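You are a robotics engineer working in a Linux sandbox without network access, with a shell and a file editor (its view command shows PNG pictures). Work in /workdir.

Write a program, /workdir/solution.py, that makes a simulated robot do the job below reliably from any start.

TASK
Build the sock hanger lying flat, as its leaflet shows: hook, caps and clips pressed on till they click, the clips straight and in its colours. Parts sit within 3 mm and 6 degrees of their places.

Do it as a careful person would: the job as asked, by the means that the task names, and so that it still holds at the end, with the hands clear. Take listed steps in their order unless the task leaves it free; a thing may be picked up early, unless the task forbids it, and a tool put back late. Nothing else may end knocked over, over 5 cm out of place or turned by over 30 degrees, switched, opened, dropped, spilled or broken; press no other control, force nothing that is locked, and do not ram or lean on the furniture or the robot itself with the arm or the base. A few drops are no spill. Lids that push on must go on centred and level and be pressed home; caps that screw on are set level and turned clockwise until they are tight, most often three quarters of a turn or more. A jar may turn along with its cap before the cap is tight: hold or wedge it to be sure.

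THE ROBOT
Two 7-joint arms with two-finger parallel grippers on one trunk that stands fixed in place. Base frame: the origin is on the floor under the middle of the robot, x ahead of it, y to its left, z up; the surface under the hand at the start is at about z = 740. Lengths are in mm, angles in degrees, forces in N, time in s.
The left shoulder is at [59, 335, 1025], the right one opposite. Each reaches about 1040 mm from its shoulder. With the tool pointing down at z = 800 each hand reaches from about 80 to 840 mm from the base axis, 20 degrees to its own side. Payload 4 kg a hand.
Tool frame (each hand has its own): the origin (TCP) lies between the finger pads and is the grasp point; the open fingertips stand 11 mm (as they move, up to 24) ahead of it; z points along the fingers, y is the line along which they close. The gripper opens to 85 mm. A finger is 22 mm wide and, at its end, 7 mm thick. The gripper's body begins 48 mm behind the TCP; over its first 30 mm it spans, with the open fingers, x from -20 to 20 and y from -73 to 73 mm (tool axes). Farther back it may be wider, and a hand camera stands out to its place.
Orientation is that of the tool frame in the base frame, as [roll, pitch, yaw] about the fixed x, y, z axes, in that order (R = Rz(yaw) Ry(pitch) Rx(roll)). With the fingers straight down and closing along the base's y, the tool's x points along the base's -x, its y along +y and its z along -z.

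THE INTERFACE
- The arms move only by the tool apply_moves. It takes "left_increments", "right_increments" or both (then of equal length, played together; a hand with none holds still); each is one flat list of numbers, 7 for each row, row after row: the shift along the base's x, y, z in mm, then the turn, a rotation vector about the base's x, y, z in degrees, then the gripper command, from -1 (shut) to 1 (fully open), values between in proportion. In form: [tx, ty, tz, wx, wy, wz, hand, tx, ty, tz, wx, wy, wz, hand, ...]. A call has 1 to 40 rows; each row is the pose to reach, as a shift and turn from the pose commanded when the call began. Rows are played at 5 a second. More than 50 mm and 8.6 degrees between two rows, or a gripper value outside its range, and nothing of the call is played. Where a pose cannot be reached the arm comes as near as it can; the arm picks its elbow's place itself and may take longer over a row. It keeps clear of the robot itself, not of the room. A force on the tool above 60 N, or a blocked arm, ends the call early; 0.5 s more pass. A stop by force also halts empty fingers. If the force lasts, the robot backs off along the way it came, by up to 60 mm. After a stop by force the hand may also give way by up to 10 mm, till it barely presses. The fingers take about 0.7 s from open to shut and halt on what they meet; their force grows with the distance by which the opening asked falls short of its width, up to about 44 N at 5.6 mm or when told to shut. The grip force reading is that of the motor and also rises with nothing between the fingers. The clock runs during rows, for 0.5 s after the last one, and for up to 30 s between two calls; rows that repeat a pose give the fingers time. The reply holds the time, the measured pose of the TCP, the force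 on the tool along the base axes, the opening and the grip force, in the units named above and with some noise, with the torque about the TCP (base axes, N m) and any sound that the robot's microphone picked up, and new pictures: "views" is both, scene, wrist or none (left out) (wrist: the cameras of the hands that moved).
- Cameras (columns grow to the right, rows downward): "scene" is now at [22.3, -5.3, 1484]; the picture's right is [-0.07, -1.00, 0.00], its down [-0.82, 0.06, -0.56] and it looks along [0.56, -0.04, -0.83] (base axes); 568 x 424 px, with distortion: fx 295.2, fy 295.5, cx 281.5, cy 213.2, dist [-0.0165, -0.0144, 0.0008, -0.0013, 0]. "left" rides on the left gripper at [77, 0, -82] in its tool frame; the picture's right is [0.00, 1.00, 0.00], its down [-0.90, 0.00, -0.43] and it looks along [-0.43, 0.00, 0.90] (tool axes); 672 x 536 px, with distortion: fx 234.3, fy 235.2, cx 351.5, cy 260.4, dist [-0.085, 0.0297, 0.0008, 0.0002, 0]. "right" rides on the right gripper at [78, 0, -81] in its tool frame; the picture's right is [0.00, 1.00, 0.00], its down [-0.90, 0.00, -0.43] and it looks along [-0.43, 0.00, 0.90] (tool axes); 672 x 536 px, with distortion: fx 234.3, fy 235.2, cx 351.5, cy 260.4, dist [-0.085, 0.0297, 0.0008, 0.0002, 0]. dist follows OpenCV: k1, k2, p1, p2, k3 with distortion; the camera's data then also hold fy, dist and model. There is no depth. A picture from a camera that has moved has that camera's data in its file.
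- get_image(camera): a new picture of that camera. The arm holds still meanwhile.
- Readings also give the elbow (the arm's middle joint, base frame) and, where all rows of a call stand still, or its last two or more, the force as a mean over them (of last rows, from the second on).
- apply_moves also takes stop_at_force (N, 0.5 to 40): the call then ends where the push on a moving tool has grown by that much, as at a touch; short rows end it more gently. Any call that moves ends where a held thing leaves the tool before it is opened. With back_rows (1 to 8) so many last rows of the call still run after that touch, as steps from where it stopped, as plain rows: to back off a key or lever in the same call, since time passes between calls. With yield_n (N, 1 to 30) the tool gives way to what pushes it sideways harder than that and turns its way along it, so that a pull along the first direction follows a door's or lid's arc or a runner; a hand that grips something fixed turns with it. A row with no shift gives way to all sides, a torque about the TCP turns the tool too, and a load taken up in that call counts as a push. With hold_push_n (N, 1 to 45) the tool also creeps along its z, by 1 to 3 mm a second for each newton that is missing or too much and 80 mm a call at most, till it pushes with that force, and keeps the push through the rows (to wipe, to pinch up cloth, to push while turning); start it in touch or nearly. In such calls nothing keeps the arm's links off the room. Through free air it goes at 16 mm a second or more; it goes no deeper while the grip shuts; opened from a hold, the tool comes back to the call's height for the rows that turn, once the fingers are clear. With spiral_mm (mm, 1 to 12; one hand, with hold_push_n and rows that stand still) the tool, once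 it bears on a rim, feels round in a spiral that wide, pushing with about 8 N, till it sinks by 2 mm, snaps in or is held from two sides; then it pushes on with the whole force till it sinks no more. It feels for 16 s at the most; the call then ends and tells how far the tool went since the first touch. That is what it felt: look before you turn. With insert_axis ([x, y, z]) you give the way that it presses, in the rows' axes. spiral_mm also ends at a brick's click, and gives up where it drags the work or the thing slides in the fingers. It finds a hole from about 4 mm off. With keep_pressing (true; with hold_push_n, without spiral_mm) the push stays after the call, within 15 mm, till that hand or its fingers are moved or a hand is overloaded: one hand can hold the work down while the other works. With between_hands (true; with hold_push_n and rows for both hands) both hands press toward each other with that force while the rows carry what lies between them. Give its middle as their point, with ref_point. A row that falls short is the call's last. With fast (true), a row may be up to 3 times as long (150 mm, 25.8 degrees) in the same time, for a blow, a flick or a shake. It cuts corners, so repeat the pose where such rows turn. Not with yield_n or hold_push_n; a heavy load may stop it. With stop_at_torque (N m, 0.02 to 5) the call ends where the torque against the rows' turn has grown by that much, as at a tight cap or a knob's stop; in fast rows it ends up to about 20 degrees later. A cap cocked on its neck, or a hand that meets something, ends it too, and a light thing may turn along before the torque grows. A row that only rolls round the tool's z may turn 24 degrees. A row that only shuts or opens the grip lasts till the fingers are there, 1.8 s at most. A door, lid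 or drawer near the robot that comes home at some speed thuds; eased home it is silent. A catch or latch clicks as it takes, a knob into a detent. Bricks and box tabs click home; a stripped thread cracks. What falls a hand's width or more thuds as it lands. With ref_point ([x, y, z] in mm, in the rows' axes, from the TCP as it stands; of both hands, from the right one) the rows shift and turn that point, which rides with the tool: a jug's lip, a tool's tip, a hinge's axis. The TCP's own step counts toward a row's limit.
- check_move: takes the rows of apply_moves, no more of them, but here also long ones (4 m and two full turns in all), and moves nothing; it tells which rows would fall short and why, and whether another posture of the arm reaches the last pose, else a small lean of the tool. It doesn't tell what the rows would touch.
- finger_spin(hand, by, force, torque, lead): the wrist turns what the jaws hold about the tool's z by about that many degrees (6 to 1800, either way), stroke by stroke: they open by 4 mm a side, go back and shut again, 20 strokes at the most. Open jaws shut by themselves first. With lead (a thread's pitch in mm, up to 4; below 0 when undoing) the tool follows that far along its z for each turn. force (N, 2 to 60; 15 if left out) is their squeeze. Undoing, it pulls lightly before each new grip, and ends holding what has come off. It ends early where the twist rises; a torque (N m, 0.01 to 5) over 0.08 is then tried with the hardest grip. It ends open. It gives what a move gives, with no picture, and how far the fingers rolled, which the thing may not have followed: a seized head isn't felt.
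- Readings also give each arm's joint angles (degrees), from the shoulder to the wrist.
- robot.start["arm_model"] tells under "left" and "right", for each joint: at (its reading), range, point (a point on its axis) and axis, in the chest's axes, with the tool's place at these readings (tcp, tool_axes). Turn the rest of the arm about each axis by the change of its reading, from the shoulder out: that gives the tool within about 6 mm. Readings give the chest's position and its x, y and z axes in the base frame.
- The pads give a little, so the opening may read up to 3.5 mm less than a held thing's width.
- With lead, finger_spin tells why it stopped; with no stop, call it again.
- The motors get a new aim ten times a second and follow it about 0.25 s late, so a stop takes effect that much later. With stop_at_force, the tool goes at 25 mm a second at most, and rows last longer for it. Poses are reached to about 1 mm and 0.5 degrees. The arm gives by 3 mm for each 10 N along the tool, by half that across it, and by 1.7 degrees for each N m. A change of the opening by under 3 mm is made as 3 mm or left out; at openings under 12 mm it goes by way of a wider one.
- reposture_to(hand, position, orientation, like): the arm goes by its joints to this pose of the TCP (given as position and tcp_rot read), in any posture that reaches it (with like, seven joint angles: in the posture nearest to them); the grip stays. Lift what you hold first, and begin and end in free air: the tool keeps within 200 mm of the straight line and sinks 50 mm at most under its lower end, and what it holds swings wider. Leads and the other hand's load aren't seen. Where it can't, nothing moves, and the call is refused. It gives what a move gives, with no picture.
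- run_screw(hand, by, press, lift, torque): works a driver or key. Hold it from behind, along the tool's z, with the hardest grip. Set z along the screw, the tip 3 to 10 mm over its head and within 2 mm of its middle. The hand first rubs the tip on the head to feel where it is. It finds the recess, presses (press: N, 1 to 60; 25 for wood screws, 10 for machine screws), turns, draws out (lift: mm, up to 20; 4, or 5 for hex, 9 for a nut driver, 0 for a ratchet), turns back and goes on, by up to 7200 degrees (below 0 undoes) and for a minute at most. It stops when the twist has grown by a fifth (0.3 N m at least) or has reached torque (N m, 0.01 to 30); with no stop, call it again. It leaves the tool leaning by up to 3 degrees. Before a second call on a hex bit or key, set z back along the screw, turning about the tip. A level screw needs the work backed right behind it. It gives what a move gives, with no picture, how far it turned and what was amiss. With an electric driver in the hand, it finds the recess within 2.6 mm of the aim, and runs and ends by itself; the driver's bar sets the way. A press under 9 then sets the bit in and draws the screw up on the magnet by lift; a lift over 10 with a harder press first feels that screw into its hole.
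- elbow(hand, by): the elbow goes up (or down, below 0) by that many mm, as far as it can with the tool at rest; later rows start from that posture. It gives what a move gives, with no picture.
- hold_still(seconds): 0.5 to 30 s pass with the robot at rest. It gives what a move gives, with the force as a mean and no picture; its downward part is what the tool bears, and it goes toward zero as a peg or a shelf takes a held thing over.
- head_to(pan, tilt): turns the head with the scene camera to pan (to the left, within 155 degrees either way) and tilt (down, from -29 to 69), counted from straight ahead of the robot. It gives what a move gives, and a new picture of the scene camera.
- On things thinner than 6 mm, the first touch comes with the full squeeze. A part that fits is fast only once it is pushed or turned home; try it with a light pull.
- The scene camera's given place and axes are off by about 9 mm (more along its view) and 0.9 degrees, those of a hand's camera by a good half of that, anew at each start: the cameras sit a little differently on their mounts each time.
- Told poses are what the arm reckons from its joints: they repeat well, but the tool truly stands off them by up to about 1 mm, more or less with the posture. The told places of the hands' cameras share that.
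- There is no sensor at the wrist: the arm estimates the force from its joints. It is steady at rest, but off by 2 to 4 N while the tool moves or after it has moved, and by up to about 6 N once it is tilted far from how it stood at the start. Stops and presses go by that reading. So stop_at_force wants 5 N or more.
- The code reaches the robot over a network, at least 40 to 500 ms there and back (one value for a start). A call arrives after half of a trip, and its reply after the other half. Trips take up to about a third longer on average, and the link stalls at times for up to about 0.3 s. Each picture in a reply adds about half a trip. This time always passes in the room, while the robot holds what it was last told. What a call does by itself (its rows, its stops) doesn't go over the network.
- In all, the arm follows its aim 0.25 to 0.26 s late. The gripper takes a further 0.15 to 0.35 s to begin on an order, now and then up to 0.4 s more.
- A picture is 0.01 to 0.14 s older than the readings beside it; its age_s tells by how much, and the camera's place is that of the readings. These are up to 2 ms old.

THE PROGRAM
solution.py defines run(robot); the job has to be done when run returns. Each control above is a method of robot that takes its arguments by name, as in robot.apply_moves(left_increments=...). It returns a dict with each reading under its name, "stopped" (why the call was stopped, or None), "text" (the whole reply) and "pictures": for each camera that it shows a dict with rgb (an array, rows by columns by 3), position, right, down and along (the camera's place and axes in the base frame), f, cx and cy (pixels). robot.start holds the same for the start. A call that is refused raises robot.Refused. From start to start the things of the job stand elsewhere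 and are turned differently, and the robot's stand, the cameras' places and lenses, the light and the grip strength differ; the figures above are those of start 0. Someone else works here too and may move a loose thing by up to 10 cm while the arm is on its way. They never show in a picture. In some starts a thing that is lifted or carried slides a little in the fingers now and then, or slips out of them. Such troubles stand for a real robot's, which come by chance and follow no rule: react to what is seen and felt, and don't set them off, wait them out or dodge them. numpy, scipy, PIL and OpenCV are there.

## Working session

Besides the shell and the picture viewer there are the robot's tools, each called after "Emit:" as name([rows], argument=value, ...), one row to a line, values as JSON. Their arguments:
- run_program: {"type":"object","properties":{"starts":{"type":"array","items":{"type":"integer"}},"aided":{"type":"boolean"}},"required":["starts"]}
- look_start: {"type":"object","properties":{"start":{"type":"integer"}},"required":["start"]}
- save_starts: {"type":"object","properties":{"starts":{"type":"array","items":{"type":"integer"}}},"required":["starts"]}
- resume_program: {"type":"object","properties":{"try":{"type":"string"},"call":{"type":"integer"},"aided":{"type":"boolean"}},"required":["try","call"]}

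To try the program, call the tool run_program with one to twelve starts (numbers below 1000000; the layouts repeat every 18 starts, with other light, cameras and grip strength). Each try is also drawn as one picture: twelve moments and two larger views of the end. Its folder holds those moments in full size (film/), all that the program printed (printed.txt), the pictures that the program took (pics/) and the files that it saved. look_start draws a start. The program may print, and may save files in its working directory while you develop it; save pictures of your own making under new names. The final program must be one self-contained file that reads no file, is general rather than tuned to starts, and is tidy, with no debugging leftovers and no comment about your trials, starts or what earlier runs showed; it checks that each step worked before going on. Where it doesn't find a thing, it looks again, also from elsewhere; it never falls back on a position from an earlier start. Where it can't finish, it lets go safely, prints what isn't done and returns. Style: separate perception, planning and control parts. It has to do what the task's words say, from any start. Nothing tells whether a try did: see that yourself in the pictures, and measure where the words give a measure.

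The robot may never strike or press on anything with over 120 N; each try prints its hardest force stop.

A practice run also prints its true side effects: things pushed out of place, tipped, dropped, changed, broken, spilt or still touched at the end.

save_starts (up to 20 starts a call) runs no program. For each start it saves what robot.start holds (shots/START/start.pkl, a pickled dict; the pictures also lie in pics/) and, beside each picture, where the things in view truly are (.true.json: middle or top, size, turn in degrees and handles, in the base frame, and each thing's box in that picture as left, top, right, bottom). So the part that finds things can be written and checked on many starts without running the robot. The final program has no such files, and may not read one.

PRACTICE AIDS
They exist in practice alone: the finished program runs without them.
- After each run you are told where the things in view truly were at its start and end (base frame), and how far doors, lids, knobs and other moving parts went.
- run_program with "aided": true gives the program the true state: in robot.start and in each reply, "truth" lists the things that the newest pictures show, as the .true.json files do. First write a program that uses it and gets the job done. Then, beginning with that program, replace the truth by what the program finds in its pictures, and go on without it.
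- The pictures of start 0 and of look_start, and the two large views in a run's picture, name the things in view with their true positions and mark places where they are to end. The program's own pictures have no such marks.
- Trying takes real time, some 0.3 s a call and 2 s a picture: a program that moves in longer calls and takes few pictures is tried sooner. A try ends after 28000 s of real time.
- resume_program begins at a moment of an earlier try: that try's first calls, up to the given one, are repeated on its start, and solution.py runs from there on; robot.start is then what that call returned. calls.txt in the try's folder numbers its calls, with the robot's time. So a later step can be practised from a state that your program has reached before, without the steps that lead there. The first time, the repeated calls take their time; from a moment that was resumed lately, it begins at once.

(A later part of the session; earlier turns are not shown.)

View /workdir/runs/061_start93/film.png

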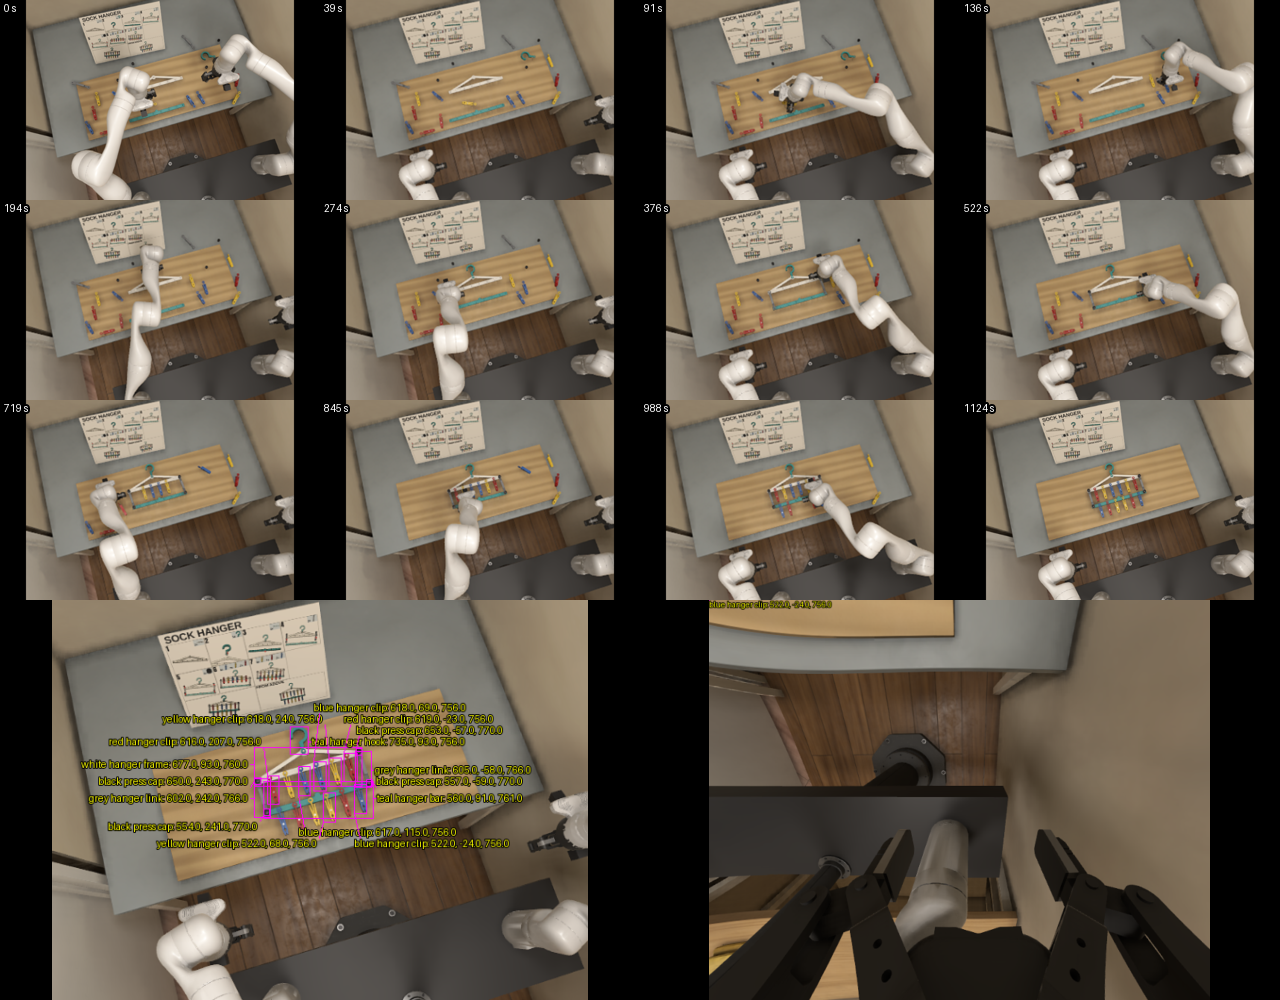

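Emit:
run_program(starts=[94,95,96,97,98,99])

```text
start 94: the program ran to its end; ended at 942 s after 560 calls; force stops 0; side effects: none; picture: runs/062_start94/film.png
truly, at the start (base frame, mm): white hanger frame middle [617.0, -57.0, 760.0], turned -89.0 degrees; teal hanger bar middle [411.0, -45.0, 760.0], turned -104.0 degrees; grey hanger link middle [772.0, 266.0, 751.0], turned 69.0 degrees; grey hanger link middle [774.0, -408.0, 751.0], turned 144.0 degrees; teal hanger hook middle [648.0, -283.0, 756.0], turned -125.0 degrees; black press cap middle [672.0, 319.0, 755.0], turned -108.0 degrees; black press cap middle [691.0, 192.0, 755.0], turned 61.0 degrees; black press cap middle [759.0, -277.0, 746.0], turned 106.0 degrees; black press cap middle [696.0, -352.0, 755.0], turned 34.0 degrees; red hanger clip middle [527.0, 382.0, 756.0], turned -48.0 degrees; yellow hanger clip middle [521.0, -217.0, 756.0], turned 23.0 degrees; blue hanger clip middle [500.0, 279.0, 756.0], turned -92.0 degrees; blue hanger clip middle [545.0, -318.0, 756.0], turned 101.0 degrees; yellow hanger clip middle [417.0, -256.0, 756.0], turned -81.0 degrees; red hanger clip middle [522.0, 315.0, 756.0], turned -89.0 degrees; blue hanger clip middle [565.0, -460.0, 756.0], turned -30.0 degrees
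truly, at the end (base frame, mm): white hanger frame middle [630.0, -54.0, 760.0], turned -89.0 degrees; teal hanger bar middle [513.0, -58.0, 761.0], turned -89.0 degrees; grey hanger link middle [553.0, 94.0, 766.0], turned 92.0 degrees; grey hanger link middle [560.0, -206.0, 766.0], turned -88.0 degrees; teal hanger hook middle [688.0, -53.0, 756.0], turned -89.0 degrees; black press cap middle [505.0, 92.0, 770.0], turned -106.0 degrees; black press cap middle [601.0, 96.0, 770.0], turned 63.0 degrees; black press cap middle [512.0, -208.0, 770.0], turned -131.0 degrees; black press cap middle [608.0, -204.0, 770.0], turned 36.0 degrees; red hanger clip middle [476.0, -128.0, 756.0], turned -88.0 degrees; yellow hanger clip middle [569.0, 14.0, 756.0], turned -88.0 degrees; blue hanger clip middle [472.0, 56.0, 756.0], turned -89.0 degrees; blue hanger clip middle [571.0, -78.0, 756.0], turned -89.0 degrees; yellow hanger clip middle [572.0, -124.0, 756.0], turned -89.0 degrees; red hanger clip middle [473.0, 10.0, 756.0], turned -88.0 degrees; blue hanger clip middle [570.0, -32.0, 756.0], turned -88.0 degrees
The sock hanger is built.

start 95: the program ran to its end; ended at 1290 s after 734 calls; force stops 0; side effects: none; picture: runs/062_start95/film.png
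truly, at the start (base frame, mm): white hanger frame middle [715.0, -65.0, 760.0], turned -90.0 degrees; teal hanger bar middle [529.0, -65.0, 760.0], turned -90.0 degrees; grey hanger link middle [728.0, 356.0, 755.0], turned 84.0 degrees; grey hanger link middle [854.0, -494.0, 748.0], turned 1.0 degrees; teal hanger hook middle [765.0, -315.0, 756.0], turned -90.0 degrees; black press cap middle [817.0, 60.0, 755.0], turned -173.0 degrees; black press cap middle [857.0, 241.0, 746.0], turned 101.0 degrees; black press cap middle [858.0, -234.0, 746.0], turned 110.0 degrees; black press cap middle [730.0, -390.0, 755.0], turned -90.0 degrees; red hanger clip middle [618.0, 107.0, 756.0], turned -180.0 degrees; yellow hanger clip middle [642.0, -464.0, 756.0], turned -74.0 degrees; blue hanger clip middle [559.0, 304.0, 756.0], turned -9.0 degrees; blue hanger clip middle [663.0, -318.0, 756.0], turned -98.0 degrees; yellow hanger clip middle [531.0, -510.0, 756.0], turned -178.0 degrees; red hanger clip middle [694.0, 285.0, 756.0], turned -60.0 degrees; blue hanger clip middle [514.0, -323.0, 756.0], turned -48.0 degrees
truly, at the end (base frame, mm): white hanger frame middle [727.0, -63.0, 760.0], turned -91.0 degrees; teal hanger bar middle [611.0, -62.0, 761.0], turned -90.0 degrees; grey hanger link middle [655.0, 87.0, 766.0], turned 90.0 degrees; grey hanger link middle [653.0, -213.0, 766.0], turned 90.0 degrees; teal hanger hook middle [785.0, -64.0, 756.0], turned -91.0 degrees; black press cap middle [703.0, 87.0, 770.0], turned -168.0 degrees; black press cap middle [607.0, 88.0, 770.0], turned 101.0 degrees; black press cap middle [701.0, -213.0, 770.0], turned 109.0 degrees; black press cap middle [605.0, -212.0, 770.0], turned -101.0 degrees; red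 hanger clip middle [572.0, -131.0, 756.0], turned -91.0 degrees; yellow hanger clip middle [572.0, -85.0, 756.0], turned -90.0 degrees; blue hanger clip middle [668.0, -40.0, 756.0], turned -90.0 degrees; blue hanger clip middle [571.0, -177.0, 756.0], turned -91.0 degrees; yellow hanger clip middle [572.0, -39.0, 756.0], turned -91.0 degrees; red hanger clip middle [669.0, 52.0, 756.0], turned -90.0 degrees; blue hanger clip middle [573.0, 53.0, 756.0], turned -90.0 degrees
Trouble: the fingers missed the grey link
Trouble: the fingers missed the grey link
Trouble: the black cap has slipped out of the fingers
Trouble: the blue clip has slipped out of the fingers
Trouble: the yellow clip has slipped out of the fingers
Trouble: the red clip has slipped out of the fingers
Trouble: the yellow clip has slipped out of the fingers
The sock hanger is built.

start 96: the program ran to its end; ended at 1160 s after 632 calls; force stops 0; side effects: none; picture: runs/062_start96/film.png
truly, at the start (base frame, mm): white hanger frame middle [715.0, -65.0, 760.0], turned -90.0 degrees; teal hanger bar middle [459.0, -10.0, 753.0], turned -91.0 degrees; grey hanger link middle [751.0, 179.0, 755.0], turned -156.0 degrees; grey hanger link middle [783.0, -471.0, 755.0], turned 34.0 degrees; teal hanger hook middle [808.0, -151.0, 756.0], turned 31.0 degrees; black press cap middle [842.0, -46.0, 748.0], turned -92.0 degrees; black press cap middle [742.0, 387.0, 746.0], turned 175.0 degrees; black press cap middle [746.0, -394.0, 755.0], turned -37.0 degrees; black press cap middle [712.0, -257.0, 755.0], turned -26.0 degrees; red hanger clip middle [601.0, 39.0, 756.0], turned 86.0 degrees; yellow hanger clip middle [506.0, -283.0, 756.0], turned 85.0 degrees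; blue hanger clip middle [540.0, 378.0, 756.0], turned 1.0 degrees; blue hanger clip middle [648.0, -396.0, 756.0], turned -88.0 degrees; yellow hanger clip middle [615.0, -489.0, 756.0], turned 129.0 degrees; red hanger clip middle [627.0, 94.0, 756.0], turned 93.0 degrees; blue hanger clip middle [594.0, -300.0, 756.0], turned -15.0 degrees
truly, at the end (base frame, mm): white hanger frame middle [727.0, -72.0, 760.0], turned -90.0 degrees; teal hanger bar middle [610.0, -72.0, 761.0], turned -90.0 degrees; grey hanger link middle [654.0, 78.0, 766.0], turned -90.0 degrees; grey hanger link middle [654.0, -222.0, 766.0], turned 90.0 degrees; teal hanger hook middle [785.0, -72.0, 756.0], turned -89.0 degrees; black press cap middle [605.0, 78.0, 770.0], turned -74.0 degrees; black press cap middle [702.0, 78.0, 770.0], turned 84.0 degrees; black press cap middle [605.0, -222.0, 770.0], turned -38.0 degrees; black press cap middle [702.0, -222.0, 770.0], turned -26.0 degrees; red hanger clip middle [668.0, -187.0, 756.0], turned -90.0 degrees; yellow hanger clip middle [668.0, -141.0, 756.0], turned -90.0 degrees; blue hanger clip middle [668.0, -95.0, 756.0], turned -90.0 degrees; blue hanger clip middle [571.0, 42.0, 756.0], turned -89.0 degrees; yellow hanger clip middle [571.0, -49.0, 756.0], turned -90.0 degrees; red hanger clip middle [571.0, -141.0, 756.0], turned -90.0 degrees; blue hanger clip middle [572.0, -187.0, 756.0], turned -90.0 degrees
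The sock hanger is built.

start 97: the program ran to its end; ended at 4428 s after 1952 calls; force stops 0; side effects: none; picture: runs/062_start97/film.png
truly, at the start (base frame, mm): white hanger frame middle [665.0, 35.0, 760.0], turned -90.0 degrees; teal hanger bar middle [524.0, 2.0, 760.0], turned 91.0 degrees; grey hanger link middle [737.0, 262.0, 755.0], turned 166.0 degrees; grey hanger link middle [735.0, -201.0, 755.0], turned 69.0 degrees; teal hanger hook middle [758.0, -83.0, 756.0], turned 168.0 degrees; black press cap middle [807.0, 393.0, 746.0], turned 89.0 degrees; black press cap middle [743.0, 61.0, 755.0], turned -126.0 degrees; black press cap middle [699.0, -327.0, 755.0], turned 136.0 degrees; black press cap middle [832.0, -281.0, 746.0], turned 37.0 degrees; red hanger clip middle [469.0, 129.0, 756.0], turned 6.0 degrees; yellow hanger clip middle [471.0, -191.0, 756.0], turned -6.0 degrees; blue hanger clip middle [461.0, 461.0, 756.0], turned -130.0 degrees; blue hanger clip middle [580.0, -270.0, 756.0], turned -90.0 degrees; yellow hanger clip middle [481.0, -411.0, 755.0], turned 7.0 degrees; red hanger clip middle [597.0, 235.0, 756.0], turned -85.0 degrees; blue hanger clip middle [646.0, -181.0, 756.0], turned 172.0 degrees
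truly, at the end (base frame, mm): white hanger frame middle [666.0, 35.0, 760.0], turned -90.0 degrees; teal hanger bar middle [524.0, 2.0, 760.0], turned 91.0 degrees; grey hanger link middle [737.0, 262.0, 755.0], turned 166.0 degrees; grey hanger link middle [735.0, -201.0, 755.0], turned 69.0 degrees; teal hanger hook middle [786.0, -85.0, 765.0], turned -22.0 degrees; black press cap middle [807.0, 393.0, 746.0], turned 89.0 degrees; black press cap middle [706.0, 120.0, 755.0], turned -126.0 degrees; black press cap middle [699.0, -327.0, 755.0], turned 136.0 degrees; black press cap middle [832.0, -281.0, 746.0], turned 37.0 degrees; red hanger clip middle [643.0, 288.0, 756.0], turned -90.0 degrees; yellow hanger clip middle [471.0, -191.0, 756.0], turned -6.0 degrees; blue hanger clip middle [461.0, 461.0, 756.0], turned -130.0 degrees; blue hanger clip middle [580.0, -270.0, 756.0], turned -90.0 degrees; yellow hanger clip middle [481.0, -411.0, 755.0], turned 7.0 degrees; red hanger clip middle [597.0, 235.0, 756.0], turned -85.0 degrees; blue hanger clip middle [618.0, -170.0, 756.0], turned -89.0 degrees
Trouble: the fingers missed the teal hook
Trouble: no teal hook can be found and taken
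Trouble: no teal hook can be found and taken
Trouble: no teal hook can be found and taken
Trouble: no teal hook can be found and taken
Trouble: no teal hook can be found and taken
Trouble: no teal hook can be found and taken
Trouble: no teal hook can be found and taken
Trouble: no teal hook can be found and taken
Trouble: no teal hook can be found and taken
Trouble: no teal hook can be found and taken
Trouble: no teal hook can be found and taken
Trouble: no teal hook can be found and taken
Trouble: no teal hook can be found and taken
Trouble: no teal hook can be found and taken
Trouble: no teal hook can be found and taken
Trouble: no teal hook can be found and taken
Trouble: no teal hook can be found and taken
Trouble: no teal hook can be found and taken
Trouble: no teal hook can be found and taken
Trouble: no teal hook can be found and taken
Trouble: no teal hook can be found and taken
Trouble: no teal hook can be found and taken
Trouble: no teal hook can be found and taken
Trouble: no teal hook can be found and taken
Trouble: no teal hook can be found and taken
Stopped: too much went wrong
Not done: the hook, the bar, the left link, the right link, the frame's left cap, the frame's right cap, the bar's left cap, the bar's right cap, the frame's clip 1, the frame's clip 2, the frame's clip 3, the frame's clip 4, the frame's clip 5, the frame's clip 6, the bar's clip 1, the bar's clip 2, the bar's clip 3, the bar's clip 4, the bar's clip 5, the bar's clip 6

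start 98: the program ran to its end; ended at 1134 s after 684 calls; force stops 0; side effects: none; picture: runs/062_start98/film.png
truly, at the start (base frame, mm): white hanger frame middle [615.0, 85.0, 760.0], turned -90.0 degrees; teal hanger bar middle [429.0, 85.0, 760.0], turned -90.0 degrees; grey hanger link middle [715.0, 518.0, 755.0], turned -49.0 degrees; grey hanger link middle [889.0, -176.0, 746.0], turned 50.0 degrees; teal hanger hook middle [739.0, -117.0, 754.0], turned -5.0 degrees; black press cap middle [705.0, 324.0, 755.0], turned -147.0 degrees; black press cap middle [621.0, 492.0, 755.0], turned 2.0 degrees; black press cap middle [661.0, -201.0, 755.0], turned -111.0 degrees; black press cap middle [618.0, -281.0, 755.0], turned 113.0 degrees; red hanger clip middle [527.0, 458.0, 756.0], turned 101.0 degrees; yellow hanger clip middle [417.0, -115.0, 756.0], turned 111.0 degrees; blue hanger clip middle [393.0, 304.0, 757.0], turned -84.0 degrees; blue hanger clip middle [530.0, -265.0, 756.0], turned 33.0 degrees; yellow hanger clip middle [450.0, -381.0, 749.0], turned -2.0 degrees; red hanger clip middle [408.0, 538.0, 747.0], turned -80.0 degrees; blue hanger clip middle [543.0, -162.0, 756.0], turned 125.0 degrees
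truly, at the end (base frame, mm): white hanger frame middle [625.0, 81.0, 760.0], turned -91.0 degrees; teal hanger bar middle [508.0, 83.0, 761.0], turned -91.0 degrees; grey hanger link middle [553.0, 232.0, 766.0], turned -91.0 degrees; grey hanger link middle [550.0, -67.0, 766.0], turned 89.0 degrees; teal hanger hook middle [683.0, 81.0, 756.0], turned -90.0 degrees; black press cap middle [602.0, 232.0, 770.0], turned -147.0 degrees; black press cap middle [505.0, 233.0, 770.0], turned 2.0 degrees; black press cap middle [598.0, -68.0, 770.0], turned -110.0 degrees; black press cap middle [502.0, -67.0, 770.0], turned 112.0 degrees; red hanger clip middle [567.0, 197.0, 756.0], turned -91.0 degrees; yellow hanger clip middle [565.0, 13.0, 756.0], turned -90.0 degrees; blue hanger clip middle [470.0, 199.0, 756.0], turned -91.0 degrees; blue hanger clip middle [468.0, -31.0, 756.0], turned -91.0 degrees; yellow hanger clip middle [470.0, 107.0, 756.0], turned -90.0 degrees; red hanger clip middle [470.0, 153.0, 756.0], turned -90.0 degrees; blue hanger clip middle [565.0, 59.0, 756.0], turned -91.0 degrees
Trouble: the fingers missed the teal hook
Trouble: the yellow clip has slipped out of the fingers
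Trouble: the yellow clip has slipped out of the fingers
Trouble: the part for the bar's clip 1 is held badly
The sock hanger is built.

start 99: the program ran to its end; ended at 947 s after 561 calls; force stops 0; side effects: none; picture: runs/062_start99/film.png
truly, at the start (base frame, mm): white hanger frame middle [616.0, 35.0, 760.0], turned -90.0 degrees; teal hanger bar middle [357.0, 76.0, 751.0], turned 94.0 degrees; grey hanger link middle [610.0, 417.0, 755.0], turned 48.0 degrees; grey hanger link middle [738.0, -342.0, 753.0], turned -169.0 degrees; teal hanger hook middle [716.0, -49.0, 756.0], turned 163.0 degrees; black press cap middle [753.0, 235.0, 746.0], turned -172.0 degrees; black press cap middle [698.0, 182.0, 755.0], turned 29.0 degrees; black press cap middle [650.0, -192.0, 755.0], turned 168.0 degrees; black press cap middle [707.0, -167.0, 755.0], turned 118.0 degrees; red hanger clip middle [428.0, 398.0, 756.0], turned -78.0 degrees; yellow hanger clip middle [480.0, 44.0, 756.0], turned 140.0 degrees; blue hanger clip middle [414.0, 289.0, 756.0], turned -46.0 degrees; blue hanger clip middle [427.0, -239.0, 756.0], turned -166.0 degrees; yellow hanger clip middle [433.0, -337.0, 756.0], turned -71.0 degrees; red hanger clip middle [520.0, 128.0, 756.0], turned 112.0 degrees; blue hanger clip middle [510.0, -83.0, 756.0], turned -27.0 degrees
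truly, at the end (base frame, mm): white hanger frame middle [625.0, 33.0, 760.0], turned -90.0 degrees; teal hanger bar middle [508.0, 34.0, 761.0], turned -90.0 degrees; grey hanger link middle [552.0, 183.0, 766.0], turned 90.0 degrees; grey hanger link middle [551.0, -117.0, 766.0], turned -91.0 degrees; teal hanger hook middle [683.0, 33.0, 756.0], turned -90.0 degrees; black press cap middle [503.0, 184.0, 770.0], turned -172.0 degrees; black press cap middle [600.0, 183.0, 770.0], turned -2.0 degrees; black press cap middle [599.0, -117.0, 770.0], turned 165.0 degrees; black press cap middle [503.0, -116.0, 770.0], turned 117.0 degrees; red hanger clip middle [565.0, -82.0, 756.0], turned -90.0 degrees; yellow hanger clip middle [469.0, 11.0, 756.0], turned -90.0 degrees; blue hanger clip middle [565.0, 56.0, 756.0], turned -89.0 degrees; blue hanger clip middle [469.0, -81.0, 756.0], turned -90.0 degrees; yellow hanger clip middle [469.0, 57.0, 756.0], turned -90.0 degrees; red hanger clip middle [469.0, -34.0, 756.0], turned -90.0 degrees; blue hanger clip middle [469.0, 150.0, 756.0], turned -90.0 degrees
Trouble: something lies where the blue clip was to go
The sock hanger is built.
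```

```bash
cd /workdir && ls runs/062_start97 && ls runs/062_start97/pics | grep png | head -60 && sed -n 1,140p runs/062_start97/calls.txt | cut -c1-200
```

```text
calls.txt
film
film.png
pics
printed.txt
solution.py
000_left.png
000_right.png
000_scene.png
004_right.png
008_left.png
014_left.png
017_left.png
019_left.png
022_left.png
024_left.png
027_left.png
029_left.png
033_right.png
035_right.png
040_right.png
044_right.png
046_right.png
049_right.png
051_right.png
054_right.png
057_right.png
060_right.png
064_left.png
072_left.png
079_left.png
087_left.png
095_right.png
1001_right.png
1004_left.png
1006_left.png
1008_left.png
1010_left.png
1012_left.png
1014_left.png
1016_left.png
1018_left.png
1020_left.png
1023_right.png
1025_right.png
1030_left.png
1032_left.png
1034_left.png
1036_left.png
1038_left.png
1040_left.png
1042_left.png
1044_left.png
1047_left.png
1049_left.png
1051_left.png
1053_left.png
1055_left.png
1057_left.png
105_right.png
1060_right.png
1062_right.png
1064_right.png
1066_right.png
1068_right.png
1070_right.png
1 5.3 s apply_moves
2 6.9 s apply_moves
3 7.2 s get_image
4 12.7 s apply_moves
5 14.3 s apply_moves
6 14.5 s get_image
7 17.1 s apply_moves
8 19.7 s apply_moves
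9 22.8 s reposture_to
10 24.4 s apply_moves
11 24.6 s get_image
12 26.4 s apply_moves
13 26.6 s get_image
14 29.7 s apply_moves
15 30.0 s get_image
16 34.5 s apply_moves
17 34.8 s get_image
18 38.1 s apply_moves
19 38.4 s get_image
20 40.3 s apply_moves
21 40.6 s get_image
22 42.5 s apply_moves
23 42.7 s get_image
24 46.6 s apply_moves
25 49.0 s apply_moves
26 49.2 s get_image
27 51.0 s apply_moves
28 51.2 s get_image
29 52.6 s apply_moves
30 54.5 s reposture_to
31 57.5 s apply_moves
32 57.7 s get_image
33 63.0 s apply_moves
34 63.3 s get_image
35 66.4 s apply_moves
36 66.7 s get_image
37 68.6 s apply_moves
38 68.9 s get_image
39 70.8 s apply_moves
40 71.1 s get_image
41 73.6 s apply_moves
42 73.9 s get_image
43 78.7 s apply_moves
44 79.0 s get_image
45 101.0 s apply_moves
46 101.3 s get_image
47 107.9 s apply_moves
48 111.7 s apply_moves
49 112.0 s get_image
50 115.2 s apply_moves
51 117.5 s apply_moves
52 119.1 s apply_moves
53 121.1 s apply_moves
54 122.5 s apply_moves
55 122.8 s get_image
56 124.8 s apply_moves
57 127.0 s apply_moves
58 128.3 s apply_moves
59 130.3 s apply_moves
60 134.1 s apply_moves
61 134.4 s get_image
62 138.2 s apply_moves
63 140.3 s apply_moves
64 142.4 s apply_moves
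65 144.4 s apply_moves
66 147.8 s apply_moves
67 148.1 s get_image
68 150.1 s apply_moves
69 152.2 s apply_moves
70 153.4 s apply_moves
71 155.4 s apply_moves
72 158.9 s apply_moves
73 163.0 s apply_moves
74 163.3 s get_image
75 166.3 s apply_moves
76 168.5 s apply_moves
77 169.7 s apply_moves
78 171.2 s apply_moves
79 173.8 s apply_moves
80 174.9 s apply_moves
81 178.1 s apply_moves
82 178.4 s get_image
83 183.2 s apply_moves
84 183.4 s get_image
85 189.2 s apply_moves
86 192.4 s apply_moves
87 192.6 s get_image
88 196.2 s apply_moves
89 196.4 s get_image
90 200.3 s apply_moves
91 200.5 s get_image
92 204.8 s apply_moves
93 205.1 s get_image
94 208.5 s apply_moves
95 208.8 s get_image
96 212.2 s apply_moves
97 212.5 s get_image
98 216.0 s apply_moves
99 216.2 s get_image
100 220.2 s apply_moves
101 220.5 s get_image
102 224.6 s apply_moves
103 224.8 s get_image
104 228.7 s apply_moves
105 228.9 s get_image
106 233.1 s apply_moves
107 233.3 s get_image
108 236.5 s apply_moves
109 236.7 s get_image
110 239.9 s apply_moves
111 240.2 s get_image
112 244.8 s apply_moves
113 247.4 s apply_moves
114 247.7 s get_image
115 252.1 s apply_moves
116 252.4 s get_image
117 257.1 s apply_moves
118 258.3 s reposture_to
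119 263.5 s apply_moves
120 265.6 s apply_moves
121 267.2 s apply_moves
122 269.2 s apply_moves
123 269.5 s get_image
124 271.4 s apply_moves
125 275.0 s apply_moves
126 275.2 s get_image
127 277.4 s apply_moves
128 279.6 s apply_moves
129 280.8 s apply_moves
130 282.8 s apply_moves
131 286.0 s apply_moves
132 289.3 s apply_moves
133 289.6 s get_image
134 293.4 s apply_moves
135 293.7 s get_image
136 297.5 s apply_moves
137 300.1 s reposture_to
138 301.7 s apply_moves
139 302.0 s get_image
140 306.2 s apply_moves
```

```bash
cd /workdir && cat src/10_parts.py src/26_find.py
```

```text
# ======================================================================================
# The kit. A part's x points toward the hook's end of the finished hanger, its z up from
# its underside. A shape is a list of convex solids, each given by its corners.
# ======================================================================================

def prism(outline, bottom, top):
    return [np.array([[x, y, z] for z in {bottom, top} for x, y in outline], float)]


def box(x0, x1, y0, y1, bottom, top):
    return prism(list(itertools.product((x0, x1), (y0, y1))), bottom, top)


def arc(x, y, radius, angles):
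    return [(x + radius * np.cos(a), y + radius * np.sin(a)) for a in np.radians(angles)]


def disc(x, y, radius, bottom, top):
    return prism(arc(x, y, radius, np.arange(0, 360, 15)), bottom, top)


def ring(x, y, inner, outer, bottom, top, first=0.0, last=360.0):
    angles = np.linspace(first, last, 19)
    return [prism(arc(x, y, inner, pair) + arc(x, y, outer, pair), bottom, top)[0]
            for pair in zip(angles, angles[1:])]


def beam(start, end, width, bottom, top):
    """A straight strip in short lengths, so that it can bend with the lens."""
    start, end = np.array(start, float), np.array(end, float)
    length = np.linalg.norm(end - start)
    across = np.array([start[1] - end[1], end[0] - start[0]]) * width / 2 / length
    stations = np.linspace(start, end, int(length // 25) + 2)
    return [prism([a - across, a + across, b - across, b + across], bottom, top)[0]
            for a, b in zip(stations, stations[1:])]


def mirrored(shape):
    return shape + [solid * [1, -1, 1] for solid in shape]


RAIL_WIDTH, RAIL_HEIGHT = 18.0, 10.0
CLIP_PINS = np.linspace(115, -115, 6)  # along a rail, from left to right
END_PINS = (150.0, -150.0)
SHORT_PIN_TOP, END_PIN_TOP = 18.0, 23.0
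APEX = 48.0
RAIL_SPACING = 96.0
FRAME_ON_BOARD = 30.0  # ahead of the board's middle: there the whole hanger lies on the board
CAP_SEAT = 15.0
CLIP_COLOURS = ('red', 'yellow', 'blue')


def rail(bottom):
    return beam((0, -160), (0, 160), RAIL_WIDTH, bottom, RAIL_HEIGHT)


def triangle(bottom):
    struts = mirrored(beam((2.4, 148), (48.15, 8), 11.65, bottom, RAIL_HEIGHT))
    return rail(bottom) + struts + disc(APEX, 0, 12, bottom, RAIL_HEIGHT)


RAIL_PINS = ([disc(0, y, 3, RAIL_HEIGHT, SHORT_PIN_TOP)[0] for y in CLIP_PINS]
             + [disc(0, y, 3, RAIL_HEIGHT, END_PIN_TOP)[0] for y in END_PINS])
BARE_PIN = disc(0, 0, 3, -0.5, END_PIN_TOP - CAP_SEAT)  # what a link leaves free, in the axes of the cap's seat
FACES = {'frame': triangle(RAIL_HEIGHT), 'bar': rail(RAIL_HEIGHT) + disc(9, 0, 9, RAIL_HEIGHT, RAIL_HEIGHT)}
FACE_SEEMS_LOWER = 0.85  # than it is, since its lit edges are rounded
SHAPES = {
    'frame': triangle(0) + RAIL_PINS + disc(APEX, 0, 3, RAIL_HEIGHT, SHORT_PIN_TOP),
    'bar': rail(0) + disc(9, 0, 9, 0, RAIL_HEIGHT) + RAIL_PINS,
    'hook': (ring(0, 0, 3.4, 7.5, 10, 14) + box(5, 15, -4, 4, 10, 14) + box(14.5, 33, -6, 6, 0, 14)
             + ring(52, 0, 17.7, 25.8, 0, 14, -180, 100)),
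    'link': (ring(48, 0, 3.4, 9, 0, 4.5) + ring(-48, 0, 3.4, 9, 0, 4.5) + beam((-43, 0), (43, 0), 12, 0, 4.5)
             + box(-24, 24, -6, 6, 4.5, 13)),
    'clip': (ring(0, 0, 3.4, 7.5, 10, 14) + box(-44, -5, -2.2, 2.2, 10, 14)
             + prism([(-75, -5.3), (-75, 5.3), (-60.5, -7.9), (-60.5, 7.9), (-44, -7.2), (-44, 7.2)], 0, 14)
             + mirrored(prism([(-44, 2.2), (-44, 7.2), (-13, 5.4), (-13, 9.3)], 0, 14))),
    'cap': [np.vstack(disc(0, 0, 8, 0, 9.8) + disc(0, 0, 6.2, 11.5, 11.5) + disc(0, 0, 3, 12, 12))],
}
HULLS = {kind: (corners := np.vstack(shape))[ConvexHull(corners).vertices] for kind, shape in SHAPES.items()}
MIDDLES = {'frame': (10, 0, 5), 'bar': (0, 0, 5), 'hook': (44, 0, 7), 'link': (0, 0, 5),
           'clip': (-42, 0, 7), 'cap': (0, 0, 6)}
RESTS = {  # the turns after which a part lies still; the first is the right way up
    'frame': [turn()],
    'bar': [turn(), turn(y=90), turn(y=-90), turn(y=41) @ turn(x=180)],
    'hook': [turn(), turn(x=180)],
    'link': [turn(), turn(x=111), turn(x=180)],
    'clip': [turn(), turn(x=90), turn(x=-90), turn(x=180)],
    'cap': [turn(), turn(y=90), turn(y=180)],
}


def cloud(shape, step=1.5):
    """Points along the edges and across the faces of a shape."""
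    points = []
    for solid in shape:
        for a, b in itertools.combinations(solid, 2):
            points.append(np.linspace(a, b, int(np.linalg.norm(b - a) / step) + 2))
    points = np.vstack(points)
    return points[np.unique(np.round(points / step), axis=0, return_index=True)[1]]


CLOUDS = {kind: cloud(shape) for kind, shape in SHAPES.items()}


def lying(kind, rest, x, y, yaw, level):
    """The pose of a part that lies on a level surface with its middle over x, y."""
    pose = turn(z=yaw) @ RESTS[kind][rest] @ shift(*-np.array(MIDDLES[kind], float))
    return shift(x, y, level - apply(pose, HULLS[kind])[:, 2].min()) @ pose


@dataclass(eq=False)
class Part:
    kind: str
    colour: str
    pose: np.ndarray
    rest: int = 0  # which of RESTS it lies in
    score: float = 0.0  # how well it matched the picture
    handled: int = 0  # how often it was taken up
    failures: int = 0  # how often something went wrong with it
    misses: int = 0  # how often the fingers failed to take it as it lies now
    tried: tuple = ()  # the tool's poses in which they failed
    nudges: int = 0  # how often it was slid along to make room for them
    slot: 'Slot' = None  # the one on whose pin it sits
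    presses: int = 0  # how often the fingertips came to press it home there
    doubted: bool = False  # it may not lie as it seems to, so it is laid down afresh before it is mounted

    @property
    def middle(self):
        return apply(self.pose, MIDDLES[self.kind])

    @property
    def lean(self):
        """Its pose without the turn of its rest."""
        return self.pose @ inverse(RESTS[self.kind][self.rest])

    @property
    def yaw(self):
        return heading(self.lean)

    @property
    def hemmed_in(self):
        """Whether the fingers have shown that they don't get at it as it lies."""
        return self.misses >= 2

    @property
    def name(self):
        return f'{self.colour} {self.kind}'


@dataclass(eq=False)
class Slot:
    """A part's place in the finished hanger."""
    kind: str
    colour: str
    base: str  # what it sits on
    seat: np.ndarray  # its pose in the axes of that
    name: str
    filled: bool = False
    askew: float = 0.0  # by how much its hook or clip was seen to have swung about the pin
    turns: int = 0  # how often its part was turned straight


def building_steps(frame_colours, bar_colours):
    """The leaflet's steps in their order, each as the slots that it fills."""
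    ends = list(zip(SIDES, END_PINS))
    return [
        [Slot('frame', 'white', 'board', shift(FRAME_ON_BOARD), 'the frame')],
        [Slot('hook', 'teal', 'frame', shift(APEX), 'the hook')],
        [Slot('bar', 'teal', 'frame', shift(-RAIL_SPACING), 'the bar')],
        [Slot('link', 'grey', 'frame', shift(-RAIL_SPACING / 2, y, RAIL_HEIGHT), f'the {side} link')
         for side, y in ends],
        [Slot('cap', 'black', base, shift(0, y, CAP_SEAT), f"the {base}'s {side} cap")
         for base in ('frame', 'bar') for side, y in ends],
        *([Slot('clip', colour, base, shift(0, y), f"the {base}'s clip {number}")
           for number, (colour, y) in enumerate(zip(colours, CLIP_PINS), 1)]
          for base, colours in (('frame', frame_colours), ('bar', bar_colours)))]


BOARD_DEPTH, BOARD_WIDTH, BOARD_THICKNESS = 340.0, 880.0, 9.0
BOARD = [box(x, x + 34, y, y + 40, 0, 0)[0] for x in np.arange(-170, 170, 34) for y in np.arange(-440, 440, 40)]
TABLE_HEIGHT, TABLE_WIDTH = 740.0, 1240.0
LEAFLET_WIDTH, LEAFLET_HEIGHT, LEAFLET_LEAN = 420.0, 297.0, 30.0
FULL_OPENING = 85.0


def finger_reach(width):
    """How far the fingertips stand ahead of the grasp point."""
    return 24 - 57 + np.sqrt(57 ** 2 - (width / 2 - 6) ** 2)


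def hand_shape(width):
    """The gripper as its own camera sees it."""
    half, tip = width / 2, finger_reach(width)
    finger = (box(-11, 11, half, half + 7.5, tip - 38, tip)
              + [np.array([[x, y, z] for x in (-12, 12)
                           for y, z in ((half + 2, tip - 18), (half + 9, tip - 18), (half + 2, tip - 45),
                                        (half + 30, tip - 45), (half + 30, tip - 56))])]
              + [np.array([[x, y, z] for x in (-20, 20)
                           for y, z in ((half, tip - 41), (half + 32, tip - 48), (6, -85), (75, -85))])])
    return mirrored(finger) + box(-20, 20, -40, 40, -85, -47)


# ======================================================================================
# Perception: the parts
# ======================================================================================

ROOM_ROUND_WORK = 14.0  # that the fingers need


class Relief:
    """The height of the table, the board and some parts, on a 1 mm grid."""
    CORNER, SIZE = np.array([100, -900]), (1000, 1800)

    def __init__(self, board, rim, parts=()):
        self.board, self.rim = board, rim
        self.heights = np.full(self.SIZE, board[2, 3] - BOARD_THICKNESS, np.float32)
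        solids = [apply(board, box(-BOARD_DEPTH / 2, BOARD_DEPTH / 2, -BOARD_WIDTH / 2, BOARD_WIDTH / 2, 0, 0)[0])]
        solids += [apply(part.pose, solid) for part in parts for solid in SHAPES[part.kind]]
        for solid in sorted(solids, key=lambda solid: solid[:, 2].max()):
            corners = np.round((solid[:, :2] - self.CORNER)[:, ::-1] * 16).astype(np.int32)
            cv2.fillConvexPoly(self.heights, cv2.convexHull(corners), float(solid[:, 2].max()), cv2.LINE_8, 4)

    def look_up(self, grid, points):
        index = np.clip(np.round(points[..., :2] - self.CORNER).astype(int), 0, np.array(self.SIZE) - 1)
        return grid[index[..., 0], index[..., 1]]

    def at(self, points):
        return self.look_up(self.heights, points)

    @cached_property
    def footing(self):
        return cv2.erode(self.heights, np.ones((3, 3)))

    @cached_property
    def spaces(self):
        level = self.board[2, 3]
        bare = (np.abs(self.heights - level) < 0.01) | (np.abs(self.heights - level + BOARD_THICKNESS) < 0.01)
        return cv2.distanceTransform(np.uint8(bare), cv2.DIST_L2, 3)

    def space(self, points):
        """The level distance to the nearest part."""
        return self.look_up(self.spaces, points)

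    def crowds(self, part):
        return self.space(apply(part.pose, CLOUDS[part.kind][::5])).min() < ROOM_ROUND_WORK

    def beyond_board(self, points):
        """How far points lie outside the board's edge: below zero if they are over the board."""
        x, y, _ = np.moveaxis(np.abs(apply(inverse(self.board), points)), -1, 0)
        return np.maximum(x - BOARD_DEPTH / 2, y - BOARD_WIDTH / 2)

    def bears(self, part):
        """Whether a part lies wholly over the board."""
        return self.beyond_board(apply(part.pose, HULLS[part.kind])).max() < 0

    def on_table(self, points):
        x, y, _ = np.moveaxis(apply(inverse(self.board), points), -1, 0)
        return (-self.rim < x + BOARD_DEPTH / 2) & (x < BOARD_DEPTH / 2 + 200) & (abs(y) < TABLE_WIDTH / 2 - 25)

    def settle(self, kind, rest, x, y, yaw):
        """The pose in which a part comes to lie lowest with its middle over x, y."""
        pose = lying(kind, rest, x, y, yaw, 0.0)
        middle, points = apply(pose, MIDDLES[kind]), apply(pose, CLOUDS[kind])
        under = self.look_up(self.footing, middle + 0.9 * (points - middle))  # what barely overlaps an edge slips off
        if np.ptp(under) == 0:
            return shift(z=under[0]) @ pose
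        slopes = np.linspace(-0.45, 0.45, 31)
        slopes = np.array(list(itertools.product(slopes, slopes)), np.float32)
        bearing = points[:, 2] < points[:, 2].min() + 11
        arms = np.float32(apply(turn(z=-yaw), points - middle)[bearing, :2])
        lifts = (np.float32(under - points[:, 2])[bearing] - slopes @ arms.T).max(1)
        best = np.argmin(lifts + np.linalg.norm(slopes, axis=1))
        tilt = apply(turn(z=yaw), np.degrees(np.arctan([slopes[best, 1], -slopes[best, 0], 0])))
        return shift(z=lifts[best]) @ turned_about(pose, middle, tilt)


def telling(view, relief, colour, hidden):
    """The pixels at which a colour would show. Grey does so only against the board."""
    clear = (view.clear > 0) & ~hidden
    if colour == 'grey':
        clear &= view.remembered('board', lambda: grown(view.mask(BOARD, relief.board), -3))
    return clear


def refit(view, relief, part, reaches, hidden):
    """The part as it lies according to this view, scored by its outline and its colour."""
    colour, pose, found = part.colour, part.pose, 0.0
    for reach in reaches:
        pivot = shift(*apply(pose, MIDDLES[part.kind]))
        spin = 0 if part.kind == 'cap' and part.rest != 1 else 15
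        pose, found = fit([(view, SHAPES[part.kind], colour, hidden)], pose, pivot, [8, 8, 0, 0, 0, spin], [reach])
        if reach > 2:
            part = replace(part, pose=pose)
            pose = relief.settle(part.kind, part.rest, *part.middle[:2], part.yaw)
    inside = view.mask(SHAPES[part.kind], pose)
    if (inside & (view.clear > 0) & ~hidden).sum() < 0.3 * inside.sum() + 10:
        return replace(part, pose=pose, score=0.0)
    if colour == 'black':
        return replace(part, pose=pose, score=found)
    clear = telling(view, relief, colour, hidden)
    filled, spilt = (view.matte(colour)[area & clear] for area in (inside, grown(inside, 6) & ~inside))
    return replace(part, pose=pose, score=(found + (filled.sum() + 16) / (len(filled) + 20)) / 2
                   - spilt.sum() / (len(spilt) + 20))


def best_fit(view, relief, guesses, hidden):
    """The one of several guesses at a part that matches the view best."""
    guesses = sorted((refit(view, relief, guess, [8, 5], hidden) for guess in guesses), key=lambda part: -part.score)
    guesses = [refit(view, relief, guess, [3, 2, 2], hidden) for guess in guesses[:4]]
    return max(guesses, key=lambda part: part.score + (0.04 if part.rest == 0 else 0))


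def patches(mask, least):
    """The pixels of each patch in a mask."""
    count, labels, stats, _ = cv2.connectedComponentsWithStats(mask.astype(np.uint8))
    return [np.argwhere(labels == i)[:, ::-1] for i in range(1, count) if stats[i, cv2.CC_STAT_AREA] >= least]


def seems_upside_down(view, upright, flipped, hidden):
    """Whether a part that was fitted both ways up really lies upside down."""
    def light(part, x, y, z=0.0):
        return sample(view.logs.max(2), view.pixels(apply(part.pose, np.stack(np.broadcast_arrays(x, y, z), -1))))

    if flipped.kind == 'cap':  # its hole is darker than its rim
        points = np.outer([2.2, 3.0, 5.0, 6.0], np.exp(1j * np.radians(np.arange(0, 360, 15))))
        circles = light(flipped, points.real, points.imag)
        return np.median(circles[2:].mean(0) - circles[:2].min(0)) > 0.45
    if flipped.kind == 'clip':  # its stem lies in the shade of its wings
        along = np.linspace(-38, -29, 7)
        stem, *wings = light(flipped, along, np.outer([0, 1, -1], np.interp(along, (-44, -13), (4.7, 7.35)))).mean(1)
        return min(wings) - stem > 0.25
    if flipped.kind == 'bar':  # where its pins should stand, it looks as it does between them
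        x, y, _ = TopView((0, 0, 0), (3.6, 4), 1.2).points.reshape(-1, 3).T
        at, *beside = (light(upright, x, y + CLIP_PINS[:, None] + aside, RAIL_HEIGHT + 1) for aside in (0, 14, -14))
        return np.median((at - np.mean(beside, 0)).std(1)) < 0.035
    target = view, SHAPES['link'], 'grey', hidden  # a link's eyes are then raised, so they seem farther apart
    pose = fit([target], flipped.pose, shift(*flipped.middle), [3, 3, 10, 0, 0, 3], [5, 5, 3, 2])[0]
    return pose[2, 3] > flipped.pose[2, 3] - 1


def which_way_up(view, relief, part, hidden):
    """Settles whether a part that isn't on its side is upright or upside down, which its outline hardly tells."""
    last = len(RESTS[part.kind]) - 1
    if part.kind == 'hook' or 0 < part.rest < last:
        return part

    def fitted(rest):
        guess = replace(part, pose=relief.settle(part.kind, rest, *part.middle[:2], part.yaw), rest=rest)
        return part if rest == part.rest else refit(view, relief, guess, [5, 3, 2], hidden)

    upright, flipped = fitted(0), fitted(last)
    return flipped if seems_upside_down(view, upright, flipped, hidden) else upright


def match_patch(view, relief, kind, colour, evidence, grid, hidden):
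    """The part that best explains a patch of colour."""
    guesses, yaws = [], np.arange(0, 360, 3 if kind == 'bar' else 8)
    for rest in range(len(RESTS[kind])):
        flat = lying(kind, rest, 0, 0, 0, 0)
        if rest == 0 or kind == 'hook':
            axis = grid.search(evidence, SHAPES[kind], flat, yaws, 8)[0][2]
        for yaw in (axis,) if kind == 'hook' or (kind == 'link' and rest != 1) else (axis, axis + 180):
            place = grid.search(evidence, SHAPES[kind], flat, yaw + yaws[:5] - yaws[2], 8)[0]
            guesses.append(Part(kind, colour, relief.settle(kind, rest, *place), rest))
    return which_way_up(view, relief, best_fit(view, relief, guesses, hidden), hidden)


def find_by_colour(view, relief, colour, wanted, hidden):
    """The clips, the hook and the bar, or the links on the board, at the places that are wanted."""
    level, parts = relief.board[2, 3] + 6, []
    clear = telling(view, relief, colour, hidden)
    mask = (view.matte(colour) > 0.5) & clear
    queue = patches(grown(grown(mask, 1), -1), 60)
    while queue:
        pixels = queue.pop()
        points = view.on_level(pixels[::3], level)
        centre, sides, _ = cv2.minAreaRect(np.float32(points[:, :2]))
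        centre, length = np.r_[centre, level], max(sides)
        if not 45 < length < 420 or not relief.on_table(centre) or not wanted(points).any():
            continue
        kind = {'teal': 'bar' if length > 150 else 'hook', 'grey': 'link'}.get(colour, 'clip')
        image = -np.float32(clear)
        image[pixels[:, 1], pixels[:, 0]] = 1
        grid = TopView(centre, [length / 2 + 25] * 2, 4 if kind == 'bar' else 2)
        part = match_patch(view, relief, kind, colour, np.multiply(*grid.lay(view, image)), grid, hidden)
        if part.score > (0.55 if kind == 'link' else 0.35):
            parts.append(part)
            queue += patches((image > 0) & ~grown(view.mask(SHAPES[kind], part.pose), 3), max(60, len(pixels) // 4))
    return parts


def edge_field(image):
    """The doubled direction of the edges as complex numbers, whose length nears 1 for plain edges."""
    slopes = [cv2.Sobel(image, cv2.CV_32F, *order, scale=0.125) for order in ((0, 1), (1, 0))]
    doubled = ((slopes[0] + 1j * slopes[1]) ** 2).sum(2)
    return doubled / (np.abs(doubled) + 0.025 ** 2)


def roundness(edges, step, radii):
    """How well the edges around each point follow circles of these radii."""
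    half = int(max(radii) / step) + 2
    offsets = step * (np.arange(-half, half + 1)[:, None] + 1j * np.arange(-half, half + 1))
    kernel = sum(np.exp(-0.5 * ((np.abs(offsets) - radius) / step) ** 2) / radius for radius in radii)
    kernel = kernel * np.exp(2j * np.angle(offsets)) * (offsets != 0) / kernel.sum()
    return sum(cv2.filter2D(np.float32(part(edges)), -1, np.float32(part(kernel))) for part in (np.real, np.imag))


def plain_edges(view, relief, hidden):
    """A grid under the camera, and on it the edges that no coloured part accounts for."""
    camera = place_of(view.pose)
    height = camera[2] - relief.board[2, 3]
    grid = TopView(camera - (height - 2) * UP, [1.1 * height + 60] * 2, max(1.0, height / 240))
    logs, seen = grid.lay(view, view.logs)
    seen &= grid.lay(view, np.uint8(grown(view.matte('coloured') > 0.5, 4) | hidden))[0] == 0
    seen &= grown(relief.on_table(grid.points - 11 * UP), -4)
    seen &= np.abs(relief.beyond_board(grid.points)) > 2 + grid.step
    return grid, edge_field(logs) * seen


def find_links(view, relief, wanted, hidden):
    """The grey links. They hardly differ from the table, so there they are found by the run of their edges."""
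    links = [link for link in find_by_colour(view, relief, 'grey', wanted, hidden) if relief.bears(link)]
    hidden = hidden | view.silhouette(links)
    grid, edges = plain_edges(view, relief, hidden)
    layers = np.dstack([edges.real, edges.imag, roundness(edges, grid.step, (3.4, 9)),
                        grid.lay(view, view.matte('wood'))[0]]).astype(np.float32)

    def ahead(image, along, across=0.0):
        return np.roll(image, (round(along / grid.step), round(across / grid.step)), (0, 1))

    best, best_yaw = np.zeros(edges.shape, np.float32), np.zeros(edges.shape)
    for yaw in range(0, 180, 3):
        real, imaginary, eyes, wood = cv2.split(rotated(layers, -yaw))
        lines = -np.cos(np.radians(2 * yaw)) * real - np.sin(np.radians(2 * yaw)) * imaginary
        lines = cv2.dilate(cv2.blur(np.float32(lines), (1, int(90 / grid.step))), np.ones((1, 3)))
        lines -= 0.8 * np.maximum(np.maximum(ahead(lines, 100), ahead(lines, -100)), 0)
        eyes = cv2.dilate(eyes, np.ones((3, 3)))
        scores = (np.minimum(ahead(lines, 0, 6), ahead(lines, 0, -6)) + np.minimum(ahead(eyes, 48), ahead(eyes, -48))
                  - cv2.blur(wood, (3, int(90 / grid.step))))
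        scores = rotated(scores, yaw)
        best_yaw[scores > best] = yaw
        best = np.maximum(best, scores)
    best *= wanted(grid.points) & relief.on_table(grid.points)
    while best.max() > 0.65 and len(links) < 2:
        index = np.unravel_index(np.argmax(best), best.shape)
        guess = Part('link', 'grey', relief.settle('link', 0, *grid.points[index][:2], best_yaw[index]))
        link = best_fit(view, relief, [guess], hidden)
        links += [] if relief.bears(link) else [link]
        best[np.linalg.norm(grid.points - grid.points[index], axis=2) < 45] = 0
    return links


def find_caps(view, relief, wanted, hidden):
    """The black caps, as dark spots of their size."""
    grid, edges = plain_edges(view, relief, hidden)
    light = grid.lay(view, view.logs[..., 0])[0]
    size = int(25 / grid.step) | 1
    closed = cv2.morphologyEx(cv2.GaussianBlur(light, (0, 0), 1), cv2.MORPH_CLOSE, np.ones((size, size)))
    dark = cv2.GaussianBlur(closed - light, (0, 0), 4 / grid.step)
    scores = np.minimum(dark, 0.6) + cv2.GaussianBlur(roundness(edges, grid.step, (7.5, 9, 10.5)), (0, 0), 1)
    scores *= wanted(grid.points) & relief.on_table(grid.points)
    caps = []
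    for _ in range(6):
        if scores.max() < 0.8:
            break
        index = np.unravel_index(np.argmax(scores), scores.shape)
        x, y, _ = view.on_level(view.pixels(grid.points[index]), relief.at(grid.points[index]) + 6)[0]
        guesses = [Part('cap', 'black', lying('cap', rest, x, y, yaw, relief.at(np.array([x, y]))), rest)
                   for rest, yaw in [(0, 0), (2, 0)] + [(1, yaw) for yaw in range(0, 360, 30)]]
        cap = which_way_up(view, relief, best_fit(view, relief, guesses, hidden), hidden)
        if cap.score > 0.65 and view.matte('coloured')[view.mask(SHAPES['cap'], cap.pose)].mean() < 0.15:
            caps.append(cap)
        scores[np.linalg.norm(grid.points - grid.points[index], axis=2) < 16] = 0
    return caps


def is_capped(view, seat):
    """Whether something dark covers the white or teal pin at a cap's seat."""
    pin = view.pixels(apply(seat, [[[x, y, 7] for x in (-3, 0, 3) for y in (-3, 0, 3)]]))
    around = view.pixels(apply(seat, disc(0, 0, 30, -CAP_SEAT, -CAP_SEAT)))
    light = sample(view.logs[..., 1], pin) - np.median(sample(view.logs[..., 1], around))
    return light.max() < 0.15 and np.median(light) < -0.18 and sample(view.matte('teal'), pin).max() < 0.5


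def find_held(view, part):
    """A part as it really lies between the fingers, given how it should."""
    pivot = view.tool @ shift(z=finger_reach(view.width) - 4)
    target, best = (view, SHAPES[part.kind], part.colour, None), None
    spread = [3, 0.5, 1, 0, 0, 0] if part.kind == 'cap' else [3, 0.5, 1, 0.5, 3, 2]
    for slid in (0, -6, 6):
        start = pivot @ shift(slid) @ inverse(pivot) @ part.pose
        pose, found = fit([target], start, pivot, spread, [8, 5, 3, 2, 2])
        if best is None or found > best.score + 0.1:
            best = replace(part, pose=pose, score=found)
        if best.score > 0.7:
            break
    return best
```

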